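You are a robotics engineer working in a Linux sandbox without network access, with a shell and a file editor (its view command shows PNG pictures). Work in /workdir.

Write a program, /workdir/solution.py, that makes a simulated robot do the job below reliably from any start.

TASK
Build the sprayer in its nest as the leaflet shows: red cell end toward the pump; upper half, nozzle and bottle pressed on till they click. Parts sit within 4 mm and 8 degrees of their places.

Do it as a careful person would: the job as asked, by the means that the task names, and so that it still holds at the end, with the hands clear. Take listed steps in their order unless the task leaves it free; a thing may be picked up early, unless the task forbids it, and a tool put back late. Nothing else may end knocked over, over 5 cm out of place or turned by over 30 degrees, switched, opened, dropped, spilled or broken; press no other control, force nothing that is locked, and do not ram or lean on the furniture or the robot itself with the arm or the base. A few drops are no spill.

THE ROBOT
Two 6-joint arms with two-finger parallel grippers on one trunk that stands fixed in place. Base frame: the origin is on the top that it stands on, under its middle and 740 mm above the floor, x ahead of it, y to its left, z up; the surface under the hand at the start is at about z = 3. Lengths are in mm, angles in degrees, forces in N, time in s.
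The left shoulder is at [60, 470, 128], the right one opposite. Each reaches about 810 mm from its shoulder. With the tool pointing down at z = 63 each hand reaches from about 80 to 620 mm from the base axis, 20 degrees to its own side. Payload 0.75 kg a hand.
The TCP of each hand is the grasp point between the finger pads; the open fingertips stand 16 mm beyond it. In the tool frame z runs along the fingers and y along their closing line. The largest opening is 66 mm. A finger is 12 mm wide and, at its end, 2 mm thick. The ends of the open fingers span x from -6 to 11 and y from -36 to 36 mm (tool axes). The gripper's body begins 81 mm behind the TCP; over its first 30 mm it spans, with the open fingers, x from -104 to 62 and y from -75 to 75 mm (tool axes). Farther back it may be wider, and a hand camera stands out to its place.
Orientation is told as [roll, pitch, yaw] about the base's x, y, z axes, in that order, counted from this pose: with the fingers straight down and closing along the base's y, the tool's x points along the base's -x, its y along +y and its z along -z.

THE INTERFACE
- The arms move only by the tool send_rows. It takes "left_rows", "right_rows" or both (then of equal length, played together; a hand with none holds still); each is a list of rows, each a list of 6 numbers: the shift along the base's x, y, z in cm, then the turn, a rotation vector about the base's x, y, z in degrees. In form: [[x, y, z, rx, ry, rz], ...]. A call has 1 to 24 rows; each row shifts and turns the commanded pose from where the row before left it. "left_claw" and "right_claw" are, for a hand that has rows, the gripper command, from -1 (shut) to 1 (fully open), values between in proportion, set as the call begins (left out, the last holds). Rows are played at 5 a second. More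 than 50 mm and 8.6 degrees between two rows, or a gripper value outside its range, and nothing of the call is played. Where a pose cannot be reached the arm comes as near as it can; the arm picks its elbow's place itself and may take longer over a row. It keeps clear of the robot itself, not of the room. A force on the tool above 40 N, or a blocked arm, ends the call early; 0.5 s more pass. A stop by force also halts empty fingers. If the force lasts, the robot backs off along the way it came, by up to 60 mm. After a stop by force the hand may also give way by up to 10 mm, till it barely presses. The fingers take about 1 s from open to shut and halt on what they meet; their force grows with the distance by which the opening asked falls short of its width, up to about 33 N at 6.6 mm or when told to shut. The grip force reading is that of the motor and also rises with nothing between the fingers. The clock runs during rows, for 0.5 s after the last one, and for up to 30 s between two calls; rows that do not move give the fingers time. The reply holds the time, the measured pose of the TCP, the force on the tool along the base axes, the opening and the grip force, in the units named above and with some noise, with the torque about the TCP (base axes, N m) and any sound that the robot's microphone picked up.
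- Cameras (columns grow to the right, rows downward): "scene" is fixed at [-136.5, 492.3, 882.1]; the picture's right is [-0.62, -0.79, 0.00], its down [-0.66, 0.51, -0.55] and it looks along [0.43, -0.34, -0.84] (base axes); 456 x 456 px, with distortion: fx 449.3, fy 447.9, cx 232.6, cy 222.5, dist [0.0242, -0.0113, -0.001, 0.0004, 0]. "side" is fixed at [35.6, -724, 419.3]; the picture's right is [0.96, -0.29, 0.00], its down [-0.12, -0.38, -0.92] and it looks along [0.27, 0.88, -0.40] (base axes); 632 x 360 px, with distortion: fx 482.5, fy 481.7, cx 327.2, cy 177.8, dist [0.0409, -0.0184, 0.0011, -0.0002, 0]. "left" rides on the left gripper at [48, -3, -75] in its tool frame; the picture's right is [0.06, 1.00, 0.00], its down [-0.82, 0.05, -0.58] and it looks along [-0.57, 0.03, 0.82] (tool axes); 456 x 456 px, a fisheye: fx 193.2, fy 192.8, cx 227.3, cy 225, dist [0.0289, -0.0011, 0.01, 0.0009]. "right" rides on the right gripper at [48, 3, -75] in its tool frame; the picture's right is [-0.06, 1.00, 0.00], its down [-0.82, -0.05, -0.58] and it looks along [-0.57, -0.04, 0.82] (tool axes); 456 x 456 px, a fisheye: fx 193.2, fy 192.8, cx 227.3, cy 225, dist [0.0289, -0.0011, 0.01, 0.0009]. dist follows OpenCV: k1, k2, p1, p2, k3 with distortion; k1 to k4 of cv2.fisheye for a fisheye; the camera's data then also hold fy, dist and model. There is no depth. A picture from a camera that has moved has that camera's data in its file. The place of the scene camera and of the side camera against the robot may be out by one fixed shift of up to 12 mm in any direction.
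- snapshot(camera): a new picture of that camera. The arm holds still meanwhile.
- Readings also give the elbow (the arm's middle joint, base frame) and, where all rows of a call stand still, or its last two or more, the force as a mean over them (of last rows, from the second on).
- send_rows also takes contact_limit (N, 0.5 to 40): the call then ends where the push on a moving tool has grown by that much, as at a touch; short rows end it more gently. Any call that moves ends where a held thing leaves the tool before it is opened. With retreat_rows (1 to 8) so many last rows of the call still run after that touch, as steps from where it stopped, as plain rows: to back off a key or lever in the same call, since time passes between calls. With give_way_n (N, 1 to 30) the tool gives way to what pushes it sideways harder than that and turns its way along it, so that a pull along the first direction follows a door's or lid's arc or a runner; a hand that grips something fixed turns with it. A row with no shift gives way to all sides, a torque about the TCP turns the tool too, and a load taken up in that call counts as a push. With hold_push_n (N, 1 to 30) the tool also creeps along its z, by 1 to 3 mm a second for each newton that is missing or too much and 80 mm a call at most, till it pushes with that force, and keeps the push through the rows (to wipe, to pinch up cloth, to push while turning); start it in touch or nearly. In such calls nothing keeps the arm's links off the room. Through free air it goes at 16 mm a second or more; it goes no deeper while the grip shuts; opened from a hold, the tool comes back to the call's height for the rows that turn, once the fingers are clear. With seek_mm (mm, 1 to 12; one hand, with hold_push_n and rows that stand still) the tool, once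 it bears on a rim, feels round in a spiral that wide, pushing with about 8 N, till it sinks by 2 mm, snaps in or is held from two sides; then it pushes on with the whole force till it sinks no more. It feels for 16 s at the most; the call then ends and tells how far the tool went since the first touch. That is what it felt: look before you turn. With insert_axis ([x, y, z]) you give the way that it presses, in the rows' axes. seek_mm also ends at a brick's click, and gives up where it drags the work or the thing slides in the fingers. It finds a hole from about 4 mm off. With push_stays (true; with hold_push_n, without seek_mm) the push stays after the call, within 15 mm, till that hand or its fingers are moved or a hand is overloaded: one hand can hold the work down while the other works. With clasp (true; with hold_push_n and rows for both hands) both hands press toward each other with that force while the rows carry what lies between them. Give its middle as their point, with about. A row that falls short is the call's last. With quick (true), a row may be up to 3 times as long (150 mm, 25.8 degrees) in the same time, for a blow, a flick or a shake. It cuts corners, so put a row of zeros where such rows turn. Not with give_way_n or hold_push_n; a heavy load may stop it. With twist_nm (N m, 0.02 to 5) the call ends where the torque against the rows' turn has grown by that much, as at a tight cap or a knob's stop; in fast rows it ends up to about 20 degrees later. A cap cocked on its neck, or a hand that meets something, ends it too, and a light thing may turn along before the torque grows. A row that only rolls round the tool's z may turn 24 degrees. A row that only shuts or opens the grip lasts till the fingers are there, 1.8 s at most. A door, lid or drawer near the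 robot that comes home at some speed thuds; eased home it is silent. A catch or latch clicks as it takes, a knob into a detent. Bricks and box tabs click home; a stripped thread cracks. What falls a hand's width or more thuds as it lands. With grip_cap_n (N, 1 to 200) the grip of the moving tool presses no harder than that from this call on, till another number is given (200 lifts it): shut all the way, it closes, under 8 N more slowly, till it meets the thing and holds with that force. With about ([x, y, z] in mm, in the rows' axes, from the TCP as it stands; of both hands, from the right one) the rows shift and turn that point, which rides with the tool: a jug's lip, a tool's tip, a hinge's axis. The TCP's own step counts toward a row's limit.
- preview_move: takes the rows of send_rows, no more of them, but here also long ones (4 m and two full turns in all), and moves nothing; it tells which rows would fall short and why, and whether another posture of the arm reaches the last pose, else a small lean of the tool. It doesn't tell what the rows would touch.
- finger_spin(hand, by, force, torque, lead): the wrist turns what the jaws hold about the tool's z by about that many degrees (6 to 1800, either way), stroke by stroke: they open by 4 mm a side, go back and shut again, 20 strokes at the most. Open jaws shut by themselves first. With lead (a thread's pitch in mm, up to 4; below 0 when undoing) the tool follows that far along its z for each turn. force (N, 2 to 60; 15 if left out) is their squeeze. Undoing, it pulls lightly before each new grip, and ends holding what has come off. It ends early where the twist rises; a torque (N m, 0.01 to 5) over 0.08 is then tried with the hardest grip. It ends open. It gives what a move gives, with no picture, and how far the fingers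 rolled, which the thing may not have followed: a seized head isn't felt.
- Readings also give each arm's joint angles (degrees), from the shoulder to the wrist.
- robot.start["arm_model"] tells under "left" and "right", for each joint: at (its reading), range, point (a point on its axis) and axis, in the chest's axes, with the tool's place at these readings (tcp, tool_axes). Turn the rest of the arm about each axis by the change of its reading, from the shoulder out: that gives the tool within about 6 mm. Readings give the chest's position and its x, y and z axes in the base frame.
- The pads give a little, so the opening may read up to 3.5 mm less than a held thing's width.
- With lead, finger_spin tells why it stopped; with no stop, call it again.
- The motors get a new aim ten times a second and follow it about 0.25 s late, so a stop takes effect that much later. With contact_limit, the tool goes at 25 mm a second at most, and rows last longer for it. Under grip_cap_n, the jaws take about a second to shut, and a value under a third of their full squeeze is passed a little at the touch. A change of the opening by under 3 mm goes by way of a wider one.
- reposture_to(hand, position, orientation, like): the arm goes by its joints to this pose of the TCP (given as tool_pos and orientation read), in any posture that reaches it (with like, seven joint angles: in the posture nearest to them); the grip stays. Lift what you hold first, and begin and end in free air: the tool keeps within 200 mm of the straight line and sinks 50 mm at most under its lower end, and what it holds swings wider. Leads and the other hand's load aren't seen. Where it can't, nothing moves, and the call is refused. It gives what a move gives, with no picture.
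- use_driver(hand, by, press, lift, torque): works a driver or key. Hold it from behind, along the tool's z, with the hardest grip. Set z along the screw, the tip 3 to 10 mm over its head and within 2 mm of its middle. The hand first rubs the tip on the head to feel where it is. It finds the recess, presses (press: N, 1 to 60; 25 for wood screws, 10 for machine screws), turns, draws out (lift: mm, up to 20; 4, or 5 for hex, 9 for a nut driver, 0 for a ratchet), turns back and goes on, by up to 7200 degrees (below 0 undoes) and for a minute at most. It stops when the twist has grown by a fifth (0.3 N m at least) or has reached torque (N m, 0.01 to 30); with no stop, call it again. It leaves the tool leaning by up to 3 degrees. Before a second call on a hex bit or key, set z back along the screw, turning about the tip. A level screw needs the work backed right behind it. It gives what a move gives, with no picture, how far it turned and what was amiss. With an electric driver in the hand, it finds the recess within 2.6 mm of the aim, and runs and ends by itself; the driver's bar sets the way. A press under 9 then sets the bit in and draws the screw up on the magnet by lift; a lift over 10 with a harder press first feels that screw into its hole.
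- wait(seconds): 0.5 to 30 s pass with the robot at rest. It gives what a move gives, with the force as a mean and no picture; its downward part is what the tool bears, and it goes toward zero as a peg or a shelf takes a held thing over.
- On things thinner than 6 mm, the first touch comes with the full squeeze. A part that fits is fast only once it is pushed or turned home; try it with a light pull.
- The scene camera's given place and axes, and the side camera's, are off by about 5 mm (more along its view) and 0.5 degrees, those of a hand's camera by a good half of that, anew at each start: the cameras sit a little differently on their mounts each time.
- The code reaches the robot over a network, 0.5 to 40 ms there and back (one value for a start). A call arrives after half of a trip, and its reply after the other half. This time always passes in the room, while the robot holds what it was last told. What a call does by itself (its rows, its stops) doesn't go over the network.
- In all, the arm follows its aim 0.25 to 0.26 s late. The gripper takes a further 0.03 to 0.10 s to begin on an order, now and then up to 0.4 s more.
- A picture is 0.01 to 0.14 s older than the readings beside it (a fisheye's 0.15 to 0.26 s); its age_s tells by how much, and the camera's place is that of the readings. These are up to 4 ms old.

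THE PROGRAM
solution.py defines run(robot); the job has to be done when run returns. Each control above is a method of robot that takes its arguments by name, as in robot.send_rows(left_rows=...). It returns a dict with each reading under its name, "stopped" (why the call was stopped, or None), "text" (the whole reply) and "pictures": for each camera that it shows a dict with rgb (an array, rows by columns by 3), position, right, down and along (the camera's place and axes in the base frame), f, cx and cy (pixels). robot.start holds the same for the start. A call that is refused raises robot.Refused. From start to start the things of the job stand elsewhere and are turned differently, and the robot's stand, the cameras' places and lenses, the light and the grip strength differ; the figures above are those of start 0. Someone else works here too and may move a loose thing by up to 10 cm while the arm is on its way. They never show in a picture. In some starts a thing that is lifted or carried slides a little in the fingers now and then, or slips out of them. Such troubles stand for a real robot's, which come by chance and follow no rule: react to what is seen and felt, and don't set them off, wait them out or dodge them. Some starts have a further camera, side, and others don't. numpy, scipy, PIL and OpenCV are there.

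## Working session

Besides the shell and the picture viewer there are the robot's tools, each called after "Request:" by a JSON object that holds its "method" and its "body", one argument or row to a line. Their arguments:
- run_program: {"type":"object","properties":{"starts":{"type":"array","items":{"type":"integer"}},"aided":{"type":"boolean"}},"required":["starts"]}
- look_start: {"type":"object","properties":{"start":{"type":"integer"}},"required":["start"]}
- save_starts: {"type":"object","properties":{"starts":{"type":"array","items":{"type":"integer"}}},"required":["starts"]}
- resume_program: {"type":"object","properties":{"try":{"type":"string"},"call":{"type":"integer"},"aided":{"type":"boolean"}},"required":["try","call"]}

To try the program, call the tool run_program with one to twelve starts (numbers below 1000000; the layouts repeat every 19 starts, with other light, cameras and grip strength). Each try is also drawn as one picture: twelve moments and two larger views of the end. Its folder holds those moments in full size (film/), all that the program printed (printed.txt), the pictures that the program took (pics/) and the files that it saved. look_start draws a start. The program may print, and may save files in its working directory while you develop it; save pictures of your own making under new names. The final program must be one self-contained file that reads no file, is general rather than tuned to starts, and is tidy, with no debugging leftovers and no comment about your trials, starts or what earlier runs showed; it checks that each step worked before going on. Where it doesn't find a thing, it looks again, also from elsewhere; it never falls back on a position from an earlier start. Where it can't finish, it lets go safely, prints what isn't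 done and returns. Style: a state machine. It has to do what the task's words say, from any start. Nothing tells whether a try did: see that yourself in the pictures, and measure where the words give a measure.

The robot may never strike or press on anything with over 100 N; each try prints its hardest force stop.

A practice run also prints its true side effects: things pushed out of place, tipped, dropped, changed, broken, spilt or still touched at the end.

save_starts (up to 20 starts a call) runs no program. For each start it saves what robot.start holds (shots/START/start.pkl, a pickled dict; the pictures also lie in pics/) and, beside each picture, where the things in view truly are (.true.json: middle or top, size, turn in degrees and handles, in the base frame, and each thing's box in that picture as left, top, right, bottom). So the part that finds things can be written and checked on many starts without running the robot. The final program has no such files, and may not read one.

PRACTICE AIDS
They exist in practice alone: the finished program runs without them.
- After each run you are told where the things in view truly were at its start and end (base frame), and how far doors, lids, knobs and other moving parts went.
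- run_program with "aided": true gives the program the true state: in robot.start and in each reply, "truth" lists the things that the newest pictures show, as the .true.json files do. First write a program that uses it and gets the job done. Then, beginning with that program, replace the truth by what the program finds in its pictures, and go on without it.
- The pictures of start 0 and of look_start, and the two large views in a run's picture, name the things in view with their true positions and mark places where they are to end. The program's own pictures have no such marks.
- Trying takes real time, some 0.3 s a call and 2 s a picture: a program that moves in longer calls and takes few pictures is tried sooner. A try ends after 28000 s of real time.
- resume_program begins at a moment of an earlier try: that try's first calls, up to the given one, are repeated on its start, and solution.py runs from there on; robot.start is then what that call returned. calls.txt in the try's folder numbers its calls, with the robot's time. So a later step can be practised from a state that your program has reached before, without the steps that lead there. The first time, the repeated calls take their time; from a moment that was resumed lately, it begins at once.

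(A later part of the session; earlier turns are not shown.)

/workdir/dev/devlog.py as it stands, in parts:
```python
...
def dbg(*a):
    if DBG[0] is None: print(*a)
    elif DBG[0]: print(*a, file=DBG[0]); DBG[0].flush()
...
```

```bash
cd /workdir; cat > dev/sum.sh <<'E'
#!/bin/sh
# usage: sum.sh run [from-line] [count]
grep -v "guess\|STATE choose\|STATE release\|STATE recover\|  push" /workdir/runs/$1/dbg.txt | awk '/plan/{p=$0; next} {if(p){print p; p=""} print}' | cut -c1-150 | sed -n "${2:-1},$((${2:-1}+${3:-60}))p"
E
chmod +x dev/sum.sh; dev/sum.sh 044_start30 1 130 | grep -v "settle"
```

```text
STATE take_bearings nest call 0
   orient right 0.74 0.99 0.83 [286.45  38.71]
   orient left 0.54 0.99 0.6 [290.37  35.2 ]
STATE find lower half call 4
   look 7 l nest 0.86/0.24
STATE find cell call 7
   look 9 l nest 0.98/0.69
STATE move_aside cell call 9
   plan cell 0.1 left [0 0 0] 9 lean 1
   look 11 l nest 0.93/0.30 cell 0.97/1.00
   look 13 l nest 0.87/0.26 cell 0.89/1.00
   gripped cell 13.4 [-0.1 -0.4  0.2 -0.2 -0.4 -0. ]
   look 21 l nest 1.00/0.27 cell 0.82/0.66
STATE park cell call 21
   look 23 l nest 1.00/0.34 cell 0.77/0.64
   touch 8.6 F 2.1 7.02 lag 1.3
STATE find pump call 32
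   look 34 l nest 1.00/0.70
   look 36 l nest 0.99/0.74
   look 39 r nest 0.94/0.46
   look 41 r nest 0.99/0.51
   look 44 l nest 0.95/0.74
   look 47 r nest 0.98/0.61
   look 50 l nest 0.86/0.16
   look 53 r nest 0.99/0.57
   look 56 l nest 0.91/0.37
   look 58 l nest 0.60/0.11
   look 60 l nest 0.78/0.62
   look 62 l 
   look 64 r nest 0.89/0.87
   look 66 r 
STATE fetch lower half call 66
   plan lower half 2.0 left [-84.   13.7  -6.5] 10 lean 7
   look 69 l lower half 0.92/0.59
   look 71 l lower half 0.82/0.60
   gripped lower half 14.5 [-0.4  0.3  0.6  0.3  0.3  0. ]
   look 79 l nest 0.92/0.09 lower half 0.72/0.40
STATE lay lower half call 79
   look 81 l nest 0.98/0.16 lower half 0.69/0.46
   look 84 l nest 0.93/0.12 lower half 0.77/0.44
   look 86 l nest 0.88/0.18 lower half 0.78/0.44
   touch 9.1 F -2.6 10.66 lag 1.6
   look 99 l nest 0.86/0.16 lower half 0.75/0.43
   offset lower half [-0.1  0.7 -0.1  0.8 -0.2  0.2] T [284, 30, 18] -90 0 [8, 28]
STATE check lower half call 103
   look 105 l nest 0.96/0.49 lower half 0.95/0.89
   offset lower half [ 0.2  0.9  1.6 -0.  -0.7  0.2] T [284, 30, 18] -90 0 [8, 28]
STATE fetch cell call 105
   plan cell 0.1 left [0 0 0] 9 lean 1
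   look 107 l nest 0.96/0.25 lower half 0.62/0.52 cell 0.98/1.00
   look 109 l nest 0.98/0.14 lower half 0.54/0.45 cell 0.94/1.00
   gripped cell 13.3 [-0.6 -0.4 -0.8  0.2 -0.6 -0.2]
   look 119 l nest 1.00/0.27 lower half 0.53/0.38 cell 0.85/0.66
STATE bed cell call 119
SETBACK the cell does not lie in the fingers as it should
CUT left stopped in row 3 (left hand): the held thing left the tool; the commanded pose is now the measured one []
SETBACK the left arm was stopped: stopped in row 3 (left hand): the held thing left the tool; the commanded pose is now the measured one
STATE find cell call 124
   look 126 l nest 0.94/0.60 lower half 0.89/0.94
STATE fetch cell call 126
   plan cell 0.1 left [0 0 0] 9 lean 1
   look 128 l nest 0.90/0.28 lower half 0.79/0.58 cell 0.97/1.00
   look 130 l nest 0.99/0.23 lower half 0.79/0.53 cell 0.90/1.00
   gripped cell 15.1 [ 2.  -4.4 -1.3  0.7  0.5 -0.9]
   look 138 l nest 0.86/0.21 lower half 0.15/0.48 cell 0.94/0.79
STATE bed cell call 138
   look 140 l nest 0.90/0.21 lower half 0.07/0.47 cell 0.96/0.75
   look 143 l nest 0.91/0.18 lower half 0.16/0.48 cell 0.94/0.77
STATE check cell call 147
   widened cell 0 (0.6031746031746031, 1.0)
   look 148 l nest 0.98/0.29 lower half 0.79/0.65 cell 0.84/1.00
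   offset cell [-2.   1.3  4.2  0.   2.4 -4. ] T [242, 112, 23] -93 0 [16, 30]
   widened cell 0 (0.578125, 1.0)
   look 150 l nest 0.97/0.56 lower half 0.91/0.92 cell 0.80/1.00
   offset cell [-0.9  1.6  9.1  0.   4.8 -4.2] T [242, 112, 23] -93 0 [16, 30]
   look 152 l nest 0.98/0.47 lower half 0.87/0.82 cell 0.88/1.00
   offset cell [-1.1  1.6 10.1  0.   7.1 -4.3] T [242, 112, 23] -93 0 [16, 30]
SETBACK the cell does not lie in its seat
STATE fetch cell call 154
   plan cell 0.1 left [0 0 0] 9 lean 7
   look 156 l nest 0.90/0.32 lower half 0.82/0.55 cell 0.83/1.00
   widened cell 0 (0.6290322580645161, 1.0)
   look 158 l nest 0.96/0.23 lower half 0.83/0.54 cell 0.89/1.00
   gripped cell 15.1 [-0.6 -2.3 -1.1 -0.5 -1.  -0.2]
   widened cell 0 (0.6304347826086957, 0.7540983606557377)
   look 167 l nest 0.86/0.23 lower half 0.07/0.40 cell 0.79/0.76
STATE bed cell call 167
   widened cell 0 (0.3617021276595745, 0.7580645161290323)
   look 169 l nest 0.87/0.23 lower half 0.24/0.44 cell 0.75/0.70
SETBACK the cell does not lie in the fingers as it should
STATE find cell call 175
   look 177 l nest 0.95/0.59 lower half 0.85/0.93
STATE fetch cell call 177
   plan cell 0.1 left [0 0 0] 9 lean 0
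   look 179 l nest 0.97/0.28 lower half 0.76/0.56 cell 0.78/1.00
   widened cell 0 (0.7258064516129032, 1.0)
   look 181 l nest 0.97/0.24 lower half 0.75/0.53 cell 0.94/1.00
   gripped cell 15.4 [ 0.1 -1.7 -1.1  0.4 -0.3  0.2]
   look 187 l nest 0.87/0.21 lower half 0.07/0.43 cell 0.92/0.80
STATE bed cell call 187
   look 189 l nest 0.88/0.22 lower half 0.18/0.48 cell 0.79/0.79
   look 192 l nest 0.93/0.19 lower half 0.14/0.46 cell 0.79/0.79
STATE check cell call 197
   widened cell 0 (0.6031746031746031, 1.0)
   look 198 l nest 0.99/0.29 lower half 0.83/0.64 cell 0.90/1.00
   offset cell [-1.6  2.6  3.3 -0.   1.5 -3.1] T [243, 113, 23] -94 72 [14, 32]
   look 200 l nest 0.94/0.53 lower half 0.92/0.90 cell 0.84/1.00
   offset cell [-1.4  2.5  3.8  0.   3.5 -3. ] T [243, 113, 23] -94 72 [14, 32]
   look 202 l nest 0.94/0.46 lower half 0.89/0.81 cell 0.78/1.00
   offset cell [-1.5  2.5  4.   0.   3.7 -2.9] T [243, 113, 23] -94 72 [14, 32]
SETBACK the cell does not lie in its seat
STATE fetch cell call 204
   plan cell 0.1 left [0 0 0] 9 lean 4
   look 206 l nest 0.93/0.28 lower half 0.77/0.57 cell 0.87/1.00
```

```bash
cd /workdir; wc -l src/*.py dev/*.py; cat mk.sh; cat dev/sum.sh; cat src/a_*.py src/b_*.py
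```

```text
   128 src/a_geom.py
    82 src/b_shapes.py
   258 src/c_vision.py
   240 src/d_arm.py
   110 src/e_parts.py
   371 src/f_cell.py
   490 src/g_job.py
    24 dev/allnest.py
    36 dev/arm0.py
    30 dev/armana.py
    90 dev/ba.py
    47 dev/ba2.py
    39 dev/base.py
     8 dev/calls.py
    20 dev/dataset.py
    16 dev/det0.py
    20 dev/det1.py
    20 dev/det2.py
    11 dev/det3.py
    18 dev/det4.py
    22 dev/det5.py
     6 dev/det6.py
    75 dev/devlog.py
     6 dev/ed.py
    15 dev/ev.py
    18 dev/ev1.py
    26 dev/finger_ba.py
    37 dev/finger_fit.py
    20 dev/fric.py
    38 dev/halves.py
    51 dev/kin.py
    16 dev/lagfit.py
    18 dev/lg.py
    14 dev/mont.py
    24 dev/nest_ba.py
    25 dev/plantest.py
    16 dev/plot.py
    12 dev/pumps.py
    13 dev/replay.py
    24 dev/sagfit.py
    15 dev/show.py
    28 dev/small.py
    34 dev/stiff.py
    13 dev/t.py
     3 dev/tr.py
    20 dev/undist.py
    37 dev/use.py
    44 dev/vis0.py
    11 dev/wall.py
  2739 total
#!/bin/sh
cd /workdir; cat src/[a-h]_*.py dev/devlog.py $3 > solution.py; [ -n "$1" ] && echo "RESUME = ('$1', $2)" >> solution.py; python -m py_compile solution.py
#!/bin/sh
# usage: sum.sh run [from-line] [count]
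grep -v "guess\|STATE choose\|STATE release\|STATE recover\|  push" /workdir/runs/$1/dbg.txt | awk '/plan/{p=$0; next} {if(p){print p; p=""} print}' | cut -c1-150 | sed -n "${2:-1},$((${2:-1}+${3:-60}))p"
import math

import cv2
import numpy as np
from scipy.spatial import ConvexHull
from scipy.spatial.transform import Rotation

RAD = math.pi / 180
DOWN = np.diag([-1.0, 1.0, -1.0, 1.0])


# ---------------------------------------------------------------- geometry (mm, degrees)

def frame(place=(0, 0, 0), turn=(0, 0, 0)):
    """A pose from a place and a rotation vector."""
    pose = np.eye(4)
    pose[:3, :3] = cv2.Rodrigues(np.asarray(turn, float) * RAD)[0]
    pose[:3, 3] = place
    return pose


def spin(x=0.0, y=0.0, z=0.0):
    return frame(turn=(x, y, z))


def inv(pose):
    back = np.eye(4)
    back[:3, :3] = pose[:3, :3].T
    back[:3, 3] = -pose[:3, :3].T @ pose[:3, 3]
    return back


def carry(pose, points):
    return np.asarray(points, float) @ pose[:3, :3].T + pose[:3, 3]


def gap(to, start):
    """Shift and rotation vector, in the base axes, that lead from one pose to another."""
    turn = Rotation.from_matrix(to[:3, :3] @ start[:3, :3].T).as_rotvec() / RAD
    return np.r_[to[:3, 3] - start[:3, 3], turn]


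def moved(pose, step):
    """The pose shifted and, given six numbers, also turned about itself, in the base axes."""
    new = pose.copy()
    new[:3, 3] += step[:3]
    if len(step) > 3:
        new[:3, :3] = frame(turn=step[3:])[:3, :3] @ pose[:3, :3]
    return new


def raised(pose, height):
    return moved(pose, (0, 0, height))


def norm(vectors):
    return np.linalg.norm(vectors, axis=-1)


def unit(vectors):
    return vectors / np.maximum(norm(vectors), 1e-9)[..., None]


def heading(pose):
    return math.atan2(pose[1, 0], pose[0, 0]) / RAD


def box(x0, x1, y0, y1, z0, z1):
    return np.array([[x, y, z] for x in (x0, x1) for y in (y0, y1) for z in (z0, z1)], float)


def lathe(axis, *rings, centre=(0, 0, 0)):
    """A round body about the x (0) or y (1) axis, from (station, radius) pairs."""
    angle = np.arange(24) * 15 * RAD
    points = np.vstack([np.c_[np.full(24, at), r * np.cos(angle), r * np.sin(angle)] for at, r in rings])
    return (points[:, [1, 0, 2]] if axis else points) + centre


class Shape:
    """A body made of convex solids, each with the tint that sets it off from its background."""

    def __init__(self, *solids):
        self.solids, self.tints = solids, np.array([tint for tint, _ in solids])
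        self.points = np.vstack([points for _, points in solids])
        planes, edges, first, count = [], [], [0], 0
        for number, (_, points) in enumerate(solids):
            hull = ConvexHull(points)
            _, kept, face = np.unique(hull.equations.round(5), axis=0, return_index=True, return_inverse=True)
            face = face.ravel() + first[-1]
            for i, (corners, beside) in enumerate(zip(hull.simplices + count, hull.neighbors)):
                edges += [(corners[k - 1], corners[k - 2], face[i], face[j], number)
                          for k, j in enumerate(beside) if face[i] < face[j]]
            planes.append(hull.equations[kept])
            first.append(first[-1] + len(kept))
            count += len(points)
        self.planes, self.edges, self.first = np.vstack(planes), np.array(edges), first[:-1]

    def outline(self, eye, spacing):
        """Points spread over the solids' outlines as seen from the eye, their outward directions and solids."""
        facing = self.planes[:, :3] @ eye + self.planes[:, 3] > 0
        edges = self.edges[(facing[self.edges[:, 2]] != facing[self.edges[:, 3]]) & (self.tints[self.edges[:, 4]] != '')]
        a, b = self.points[edges[:, 0]], self.points[edges[:, 1]]
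        length = norm(unit(b - eye) - unit(a - eye))
        reach = np.r_[0, np.cumsum(length)]
        along = np.arange(spacing / 2, reach[-1], spacing)
        i = np.searchsorted(reach, along) - 1
        share = (along - reach[i]) / length[i]
        points = a[i] + (b[i] - a[i]) * share[:, None]
        out = unit(np.cross(b[i] - a[i], points - eye))
        bulge = self.planes[edges[i, 2], :3] + self.planes[edges[i, 3], :3]
        return points, out * np.sign((out * bulge).sum(1))[:, None], edges[i, 4]

    def pierced(self, eye, points, margin=0.0):
        """Where the ray to each point enters each solid, as a share of its length; inf where it misses."""
        rate = (points - eye) @ self.planes[:, :3].T
        at = (margin - self.planes[:, 3] - self.planes[:, :3] @ eye) / np.where(np.abs(rate) < 1e-9, 1e-9, rate)
        enter = np.maximum.reduceat(np.where(rate <= -1e-9, at, 0), self.first, axis=1)
        leave = np.minimum.reduceat(np.where(rate > -1e-9, at, np.inf), self.first, axis=1)
        return np.where(enter < leave, enter, np.inf)

    def from_above(self, pose, count=90):
        """The outline of the body in this pose as it shows from straight above: points, outward directions, tints."""
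        eye = carry(inv(pose), pose[:3, 3] + [0, 0, 3000])
        points, out, solids = self.outline(eye, np.ptp(self.points, axis=0).max() / 3000 / 40)
        tints, depth = self.tints[solids], self.pierced(eye, points + out)
        shows = np.flatnonzero(~(((tints[:, None] == self.tints) & np.isfinite(depth)) | (depth < 1)).any(1))
        shows = shows[np.linspace(0, len(shows) - 1, min(count, len(shows))).astype(int)]
        return carry(pose, points[shows]), out[shows] @ pose[:3, :3].T, tints[shows]


# ---------------------------------------------------------------- shapes of the things, in their own frames

def finger_shape(opening):
    """Both fingers in the tool frame: a wedge at the end of each, and an envelope of the rest."""
    tip = [[-1.7, 0.1, 15.4], [7.7, 0.1, 15.4], [-1.7, 2.6, 15.4], [7.7, 2.6, 15.4],
           [-20, 5.2, -35], [15, 5.2, -35], [-20, 24.3, -35], [17.8, 24.3, -35]]
    root = [[-9, 7.5, 0], [10.6, 7.5, 0], [-21, 4, -33], [-32, 4, -70], [25, 4, -70], [-32, 42, -70], [25, 42, -70],
            [18, 28, -33]]
    return Shape(*[(tint, (np.array(points) + [0, opening / 2, 0]) * [1, side, 1]) for side in (-1, 1)
                   for tint, points in (('dark', tip), ('', root), ('', box(-30, 19, 22, 90, -80, -35)))])


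def slab(length, width, height, centre=(0, 0, 0)):
    """A grey plate; the skirt leaves out its lower edges, which lie in shade."""
    x, y = length / 2, width / 2
    return [('grey', box(-x, x, -y, y, 0, height) + centre), ('', box(-x - 2, x + 2, -y - 2, y + 2, 0, 1) + centre)]


def post(x, y, angle):
    """One of the nest's chamfered posts, by the middle of its inner face and the way that it stands off."""
    profile = [(0, 8), (7.1, 8), (7.1, 25.8), (3, 25.8), (0, 22.8)]
    return 'dark', carry(frame((x, y, 0), (0, 0, angle)), [[out, side, z] for out, z in profile for side in (-5.6, 5.6)])


def oval(angles, width, height, power):
    """Points (x, z) on a rounded oval."""
    wave = np.c_[np.cos(angles * RAD), np.sin(angles * RAD)]
    return np.sign(wave) * np.abs(wave) ** (2 / power) * [width, height]


def trough(outer, inner, y0, y1):
    """A thin wall between two (x, z) curves, drawn out along y, as convex strips."""
    return [np.array([[x, y, z] for x, z in np.r_[outer[i:i + 2], inner[i:i + 2]] for y in (y0, y1)])
            for i in range(len(outer) - 1)]


def housing(side, depth, power, profile, *extras):
    """A housing half, below (-1) or above (1) the parting plane: barrel along y, handle toward -x."""
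    angles = np.linspace(0, 180, 11)
    solids = trough(oval(angles, 31, depth, power), oval(angles, 28.5, depth - 2.5, power), -99.8, 99.8)
    angles = np.linspace(0, 180, 7)
    solids += [carry(frame((0, -58.2, 0), (0, 0, 90)), strip)
               for strip in trough(oval(angles, 14, 14, 2), oval(angles, 13, 13, 2), 26, 34.5)]
    outer = np.array([(-30, 88.8), (-85.5, 92.4), (-143.6, 96.4), (-149.4, 95), (-149.8, 31.4), (-145, 20.2),
                      (-136.4, 11.6), (-123.4, 8.1), (-75, 5.1), (-30, 2.2)])
    inner = np.array([(-30, 53), (-61.4, 56.4), (-121, 59.2), (-131.5, 55.5), (-135.2, 39.5), (-131.1, 30.4),
                      (-124, 24), (-110.8, 22), (-75, 20.4), (-30, 18.6)])
    across = unit(outer - inner)
    for i in range(len(outer) - 1):
        solids.append(np.array([[*point, z] for inset, z in profile for k in (i, i + 1)
                                for point in (outer[k] - inset * across[k], inner[k] + inset * across[k])]))
    solids.append(np.array([[x, y, z] for inset, z in profile for x in (-30, inset - 43) for y in (10, 70)]))
    for y, fillet in ((54, -6), (19.2, 7.4)):
        solids.append(np.array([[*point, z] for point in ((-43, y), (-43 - abs(fillet), y), (-43, y + fillet))
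                                for _, z in profile[:2]]))
    return Shape(*[('shell', solid * [1, 1, side]) for solid in solids + list(extras)])


def end_plate(half_thickness):
    rim = oval(np.arange(28) * 360 / 28, 28.1, 16.8, 2.46)
    return 'white', np.array([[x, y, z] for x, z in rim for y in (-half_thickness, half_thickness)])


NEST_AND_TRAY = Shape(*slab(220.4, 240.2, 8), *slab(269.1, 179.3, 6, (20, -245.6, 0)),
                      ('dark', box(-85.6, 8, 64.4, 88, 8, 13.4)), ('dark', box(-66.4, 7.7, 9.3, 15.9, 8, 13.4)),
                      post(90.6, 89.3, 0), post(90.4, -82.1, 0), post(25.8, -86.2, 180),
                      post(-5.9, 2.3, -90), post(-79.9, 98.2, 90), post(-93.2, 59.9, 180))
LOWER = housing(-1, 17.9, 2.5, [(-0.2, 0), (0.1, 1), (5, 13.5)], box(29, 32.6, -11.7, 79.6, 0, 3.4))
UPPER = housing(1, 18.9, 2.74, [(0.2, 0), (0.4, 10.7), (1.5, 12.6)])
CLOSED = Shape(*LOWER.solids, *[(tint, points + [0, 0, 0.8]) for tint, points in UPPER.solids])
CELL = Shape(('cell', lathe(0, (-24.3, 7), (24.3, 7))))
PUMP = Shape(('any', lathe(0, (-30, 11.4), (-29, 12.2), (1, 12.2))), ('white', lathe(0, (1, 12.5), (28.5, 12.5), (29.5, 11.5))),
             ('dark', lathe(0, (20, 12.6), (22, 12.6))))
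COLLAR = Shape(('white', lathe(0, (-11.3, 12.2), (11.3, 12.2))), ('white', lathe(0, (-11.3, 13.2), (-8.3, 13.2))),
               ('white', lathe(0, (8.3, 13.2), (11.3, 13.2))))
MUZZLE = Shape(end_plate(2.4), ('white', lathe(1, (-2.4, 3.9), (-9.7, 3.9), (-10.7, 2.9))))
PANEL = Shape(end_plate(3.0))
NOZZLE = Shape(('blue', lathe(1, (10, 8.45), (-6.7, 8.45), (-9.8, 5.6), (-10.1, 1.5))))
BOTTLE = Shape(('pale', lathe(0, (-54.5, 16), (-51, 18), (18.8, 18), (30.4, 9.4))),
               ('pale', lathe(0, (30.4, 9.4), (52.3, 9.4), (53.8, 8.2))))
```

```bash
cd /workdir; cat src/c_*.py
```

```text
# ---------------------------------------------------------------- pictures and what they tell

class View:
    """One picture of a hand's fisheye camera."""

    def __init__(self, picture):
        self.rgb = cv2.GaussianBlur(picture['rgb'].astype(np.float32), (0, 0), 0.5)
        self.focal = np.array([picture['f'], picture['fy']])
        self.centre = np.array([picture['cx'], picture['cy']])
        self.dist = np.array(picture['dist'])
        u, _, v = np.linalg.svd(np.array([picture['right'], picture['down'], picture['along']]).T)
        self.told = frame(picture['position'])
        self.told[:3, :3] = u @ v
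        self.pose = self.told
        red, green, blue = cv2.split(self.rgb + 8)
        cool = 2 * (blue - red) / (blue + red)
        self.tints = {'dark': -np.log(red + green + blue + 70), 'white': blue / 128, 'shell': blue / 128,
                      'grey': cool, 'blue': cool, 'pale': blue / 128 + 3 * cool, 'cream': red / 128 - 2 * cool,
                      'cell': 2 * (red + blue - 2 * green) / (red + blue + 2 * green),
                      'any': cv2.merge([green / 128, cool * 2])}

    def pixels(self, points):
        local = carry(inv(self.pose), points)
        off = np.maximum(norm(local[..., :2]), 1e-9)
        angle = np.arctan2(off, local[..., 2])
        bent = angle * np.polyval(np.r_[self.dist[::-1], 1], angle ** 2)
        return self.centre + self.focal * local[..., :2] * (bent / off)[..., None]

    def covers(self, pixels):
        """Whether pixels lie in the lens's circle and above the gripper's body."""
        return (norm(pixels - self.centre) < 1.1 * self.focal[0]) & (pixels[..., 1] < self.centre[1] + 0.6 * self.focal[1])

    def edges(self, pixels, normals, tints, span):
        """How far along each normal the nearest clear fall of its tint lies; nan where there is none."""
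        steps = np.arange(-span - 1, span + 1.01, 0.5)
        found = np.full(len(pixels), np.nan)
        for tint in set(tints):
            i = np.flatnonzero(tints == tint)
            line = pixels[i, None] + normals[i, None] * steps[None, :, None]
            side = normals[i, None, ::-1] * [1, -1]
            level = sum(cv2.remap(self.tints[tint], (line + k * side).astype(np.float32), None, cv2.INTER_LINEAR)
                        for k in (-1, 0, 1)) / 3
            fall = level[:, :-2] - level[:, 2:]
            fall = (norm(fall) if tint == 'any' else fall) * self.covers(line[:, 1:-1])
            peak = (fall[:, 1:-1] >= fall[:, :-2]) & (fall[:, 1:-1] >= fall[:, 2:])
            merit = np.where(peak, fall[:, 1:-1], 0) * np.exp(-0.5 * (steps[2:-2] / (0.8 * span)) ** 2)
            row, j = np.arange(len(i)), merit.argmax(1)
            a, b, c = fall[row, j], fall[row, j + 1], fall[row, j + 2]
            fine = np.clip(0.5 * (a - c) / np.minimum(a - 2 * b + c, -1e-9), -0.5, 0.5)
            found[i] = np.where(merit[row, j] > 0.04, steps[j + 2] + 0.5 * fine, np.nan)
        return found

    def sample(self, tint, points, blocked):
        """A tint at rows of points in space; nan where the picture does not show them."""
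        pixels = self.pixels(points).astype(np.float32)
        shows = self.covers(pixels) & ~blocked(points.reshape(-1, 3)).reshape(points.shape[:2])
        return np.where(shows, cv2.remap(self.tints[tint], pixels, None, cv2.INTER_LINEAR), np.nan)

    def slopes(self, tint, ground):
        """For sixteen headings, how clearly a tint falls that way at each point of a level grid."""
        pixels = self.pixels(ground).astype(np.float32)
        headings = np.arange(16) * math.pi / 8
        fall = np.zeros((16, *ground.shape[:2]), np.float32)
        for plane in cv2.split(self.tints[tint]):
            plane = cv2.GaussianBlur(plane, (0, 0), 0.8)
            steep = np.hypot(*[cv2.Sobel(plane, -1, *order) for order in ((1, 0), (0, 1))]) / 8
            steep, level = [cv2.remap(image, pixels, None, cv2.INTER_LINEAR) for image in (steep, plane)]
            bearing = np.arctan2(-cv2.Sobel(level, -1, 1, 0), -cv2.Sobel(level, -1, 0, 1))
            agree = np.cos(bearing - headings[:, None, None].astype(np.float32))
            agree = np.abs(agree) if tint == 'any' else np.maximum(agree, 0)
            fall = np.maximum(fall, agree ** 8 * np.clip(steep / 0.04 - 0.2, 0, 1))
        return np.array([cv2.dilate(image, np.ones((3, 3))) for image in fall * self.covers(pixels)])

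    def spot(self, shape, rest, blocked, turns=None, count=6):
        """The poses, with their merits, at which the outline of a body lying like `rest` best matches the picture."""
        points, out, tints = shape.from_above(rest)
        middle = points.mean(0)
        radius = norm(points[:, :2] - middle[:2]).max()
        step = float(np.clip(radius / 22, 1.2, 3))
        cells = int(min(1.25 * self.pose[2, 3] + radius / 2, 200 * step) / step)
        x, y = np.meshgrid(*[self.pose[axis, 3] + np.arange(-cells, cells + 1) * step for axis in (0, 1)], indexing='ij')
        ground = np.dstack([x, y, 0 * x + middle[2]])
        coarse = ground[::4, ::4]
        hidden = blocked(coarse.reshape(-1, 3)).reshape(coarse.shape[:2]) | ~self.covers(self.pixels(coarse))
        hidden = np.kron(hidden, np.ones((4, 4), bool))[:len(x), :len(x)]
        pad = int(radius / step) + 2
        falls = {tint: np.pad(np.where(hidden, np.float32(0.2), self.slopes(tint, ground)), ((0, 0), (pad, pad), (pad, pad)),
                              constant_values=0.2) for tint in set(tints)}
        best, turned = np.zeros(x.shape, np.float32), np.zeros(x.shape)
        for turn in np.arange(*(turns or (0, 360)), min(2 * step / radius / RAD, 8)):
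            swing = spin(z=turn)
            offsets = (carry(swing, points - middle)[:, :2] / step).round().astype(int) + pad
            sectors = ((np.arctan2(out[:, 1], out[:, 0]) / RAD + turn) / 22.5).round().astype(int) % 16
            merit = np.zeros(x.shape, np.float32)
            for (i, j), sector, tint in zip(offsets, sectors, tints):
                merit += falls[tint][sector, i:i + len(x), j:j + len(x)]
            turned[merit > best], best = turn, np.maximum(merit, best)
        found = []
        for _ in range(count):
            i, j = np.unravel_index(cv2.GaussianBlur(best, (0, 0), 0.6).argmax(), best.shape)
            found.append((float(best[i, j]) / len(points), frame(ground[i, j], (0, 0, turned[i, j])) @ frame(-middle) @ rest))
            best[norm(ground - ground[i, j]) < 0.4 * radius] = 0
        return found


class Thing:
    """A body with its believed pose: in the base frame, or in the tool frame of the arm that holds it."""

    def __init__(self, name, shape, world):
        self.name, self.shape = name, shape
        self.own, self.holder, self.known = np.eye(4), None, False
        self.freedom, self.bed, self.least = np.ones(6), None, 0.0
        self.slot = world.enlist(np.ones(6))

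    @property
    def pose(self):
        return self.holder.pose() @ self.own if self.holder else self.own

    def state(self):
        return self.own

    def restore(self, state, change):
        self.own = state @ frame(change[:3], change[3:])


class World:
    """One Kalman filter over the poses of all things and the errors of both arms' readings."""

    def __init__(self):
        self.cov = np.zeros((0, 0))
        self.things, self.arms, self.clicks = [], [], 0

    def enlist(self, doubt):
        start = len(self.cov)
        self.cov = np.pad(self.cov, (0, len(doubt)))
        slot = np.arange(start, len(self.cov))
        self.cov[slot, slot] = np.square(doubt)
        return slot

    def add(self, name, shape):
        self.things.append(Thing(name, shape, self))
        return self.things[-1]

    def suppose(self, thing, pose, doubt, holder=None):
        """Believe a new pose, with this doubt along and about the thing's own axes."""
        thing.own, thing.holder, thing.known = pose, holder, True
        self.cov[thing.slot] = self.cov[:, thing.slot] = 0
        self.loosen(thing, doubt)

    def loosen(self, thing, doubt):
        self.cov[thing.slot, thing.slot] += np.square(doubt * thing.freedom)

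    def hinge(self, thing, angle, doubt):
        """Believe that a held thing has swung between the pads by about this angle."""
        pad, axis = thing.holder.grip.point, thing.own[1, :3]
        thing.own = thing.own @ frame(pad, axis * angle) @ frame(-pad)
        swing = np.r_[np.cross(pad, axis) * RAD, axis] * thing.freedom * doubt
        self.cov[np.ix_(thing.slot, thing.slot)] += np.outer(swing, swing)

    def outline(self, view, thing, poses):
        """The points of a thing's outline that should show as edges, with their outward directions and tints.

        Also gives what share of the whole outline they are.
        """
        eye, pose = view.pose[:3, 3], poses[thing]
        size = np.ptp(thing.shape.points, axis=0).max() / norm(carry(pose, thing.shape.points.mean(0)) - eye)
        points, out, solids = thing.shape.outline(carry(inv(pose), eye), np.clip(size / 25, 0.008, 0.03))
        points, out, tints = carry(pose, points), out @ pose[:3, :3].T, thing.shape.tints[solids]
        probes, cues = points + out * 0.006 * norm(points - eye)[:, None], tints.astype(object)

        def shown(other, among):
            back, margin = inv(poses[other]), 1.2 if other is not thing and other.holder else 0.0
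            depth = other.shape.pierced(carry(back, eye), carry(back, probes[among]), margin)
            alike = (tints[among, None] == other.shape.tints) & np.isfinite(depth)
            on_grey = np.isfinite(depth.min(1)) & (other.shape.tints[depth.argmin(1)] == 'grey')
            cues[among[on_grey & (tints[among] == 'shell')]] = 'cream'
            return among[~(alike | (depth < 1)).any(1)]
        whole = shown(thing, np.arange(len(points)))
        shows = whole[view.covers(view.pixels(points[whole]))]
        for other in poses:
            if other is not thing and other is not thing.bed:
                shows = shown(other, shows)
        return (points[shows], out[shows], cues[shows]), len(shows) / max(len(whole), 1)

    def equations(self, view, arm, thing, sample, span, hint=None):
        """Misfits of a thing's outline in pixels, and how they change with each of the filter's unknowns."""
        points, out, tints = sample
        pixels = view.pixels(points)
        slope = np.stack([view.pixels(points + 0.1 * axis) - pixels for axis in np.eye(3)], 1) / 0.1
        run = np.einsum('ni,nij->nj', np.cross(out, unit(points - view.pose[:3, 3])), slope)
        normals = unit(run[:, ::-1] * [1, -1])
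        normals *= np.sign(np.einsum('ni,nij,nj->n', out, slope, normals))[:, None]
        if hint is None:
            misfit = view.edges(pixels, normals, tints, span)
        else:
            misfit = ((view.pixels(carry(view.pose @ hint @ inv(thing.pose), points)) - pixels) * normals).sum(1)
        pull = np.einsum('nij,nj->ni', slope, normals)
        rows = np.zeros((len(points), len(self.cov)))
        pose = thing.pose
        rows[:, thing.slot] = np.c_[pull @ pose[:3, :3], np.cross(points - pose[:3, 3], pull) @ pose[:3, :3] * RAD]
        for mover, sign in ((arm, -1), (thing.holder, 1)):
            if mover and thing.holder is not arm:
                rows[:, mover.slot] = sign * np.c_[pull, np.cross(points - mover.pose()[:3, 3], pull) * RAD] @ mover.error_map()
        return misfit, rows, pixels

    def fit(self, view, arm, things, hints=None):
        """Fit the things' outlines to a picture. Gives for each the share of its visible outline that was
        found, and the share that is visible. Hints are rough poses in the camera's frame to start from.
        """
        owners = self.things + self.arms
        states = [owner.state() for owner in owners]
        change, size = np.zeros(len(self.cov)), len(self.cov)
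        scores, info = {}, np.zeros((size, size))
        spans = {}
        for shrink in (8,) * 2 * bool(hints) + (1, 1, 0.7, 0.5, 0.35, 0.25, 0.15, 0, 0):
            view.pose = arm.pose() @ arm.mount
            poses = {thing: thing.pose for thing in self.things if thing.known}
            info, pull = np.zeros((size, size)), np.zeros(size)
            view.marks = []  #DEV
            for thing in things:
                sample, visible = self.outline(view, thing, poses)
                if len(sample[0]) < 8 or visible < thing.least:
                    scores[thing] = (0.0, 0.0)
                    continue
                if thing not in spans:
                    rows = self.equations(view, arm, thing, sample, 2)[1]
                    spans[thing] = min(2.5 * np.sqrt(((rows @ self.cov) * rows).sum(1).mean()), 14)
                span = 2 + shrink * spans[thing]
                misfit, rows, pixels = self.equations(view, arm, thing, sample, span, hints[thing] if shrink > 1 else None)
                view.marks.append((pixels, misfit))  #DEV
                scores[thing] = (float(np.mean(np.abs(misfit) < 1)), visible)
                spread, misfit = span / 4, np.nan_to_num(misfit, nan=1e3)
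                weight = (1 + (misfit / spread) ** 2) ** -1.5 / min(spread, 4) ** 2 * min(0.3, 30 / len(misfit))
                info += rows.T @ (rows * weight[:, None])
                pull += rows.T @ (weight * misfit)
            change = self.cov @ np.linalg.solve(np.eye(size) + info @ self.cov, pull + info @ change)
            for owner, state in zip(owners, states):
                owner.restore(state, change[owner.slot])
        cov = np.linalg.solve(np.eye(size) + self.cov @ info, self.cov)
        self.cov = (cov + cov.T) / 2
        view.pose = arm.pose() @ arm.mount
        return scores

    def listen(self, reply):
        """Keep count of the latches that are engaged."""
        heard = str(reply.get('heard'))
        self.clicks += heard.count('snap') - heard.count('pop')
        if reply.get('heard'): dbg('   HEARD', heard, self.clicks)  #DEV

    def memo(self):
        return self.cov.copy(), [owner.state() for owner in self.things + self.arms]

    def recall(self, memo):
        self.cov = memo[0].copy()
        for owner, state in zip(self.things + self.arms, memo[1]):
            owner.restore(state, np.zeros(len(owner.slot)))
```

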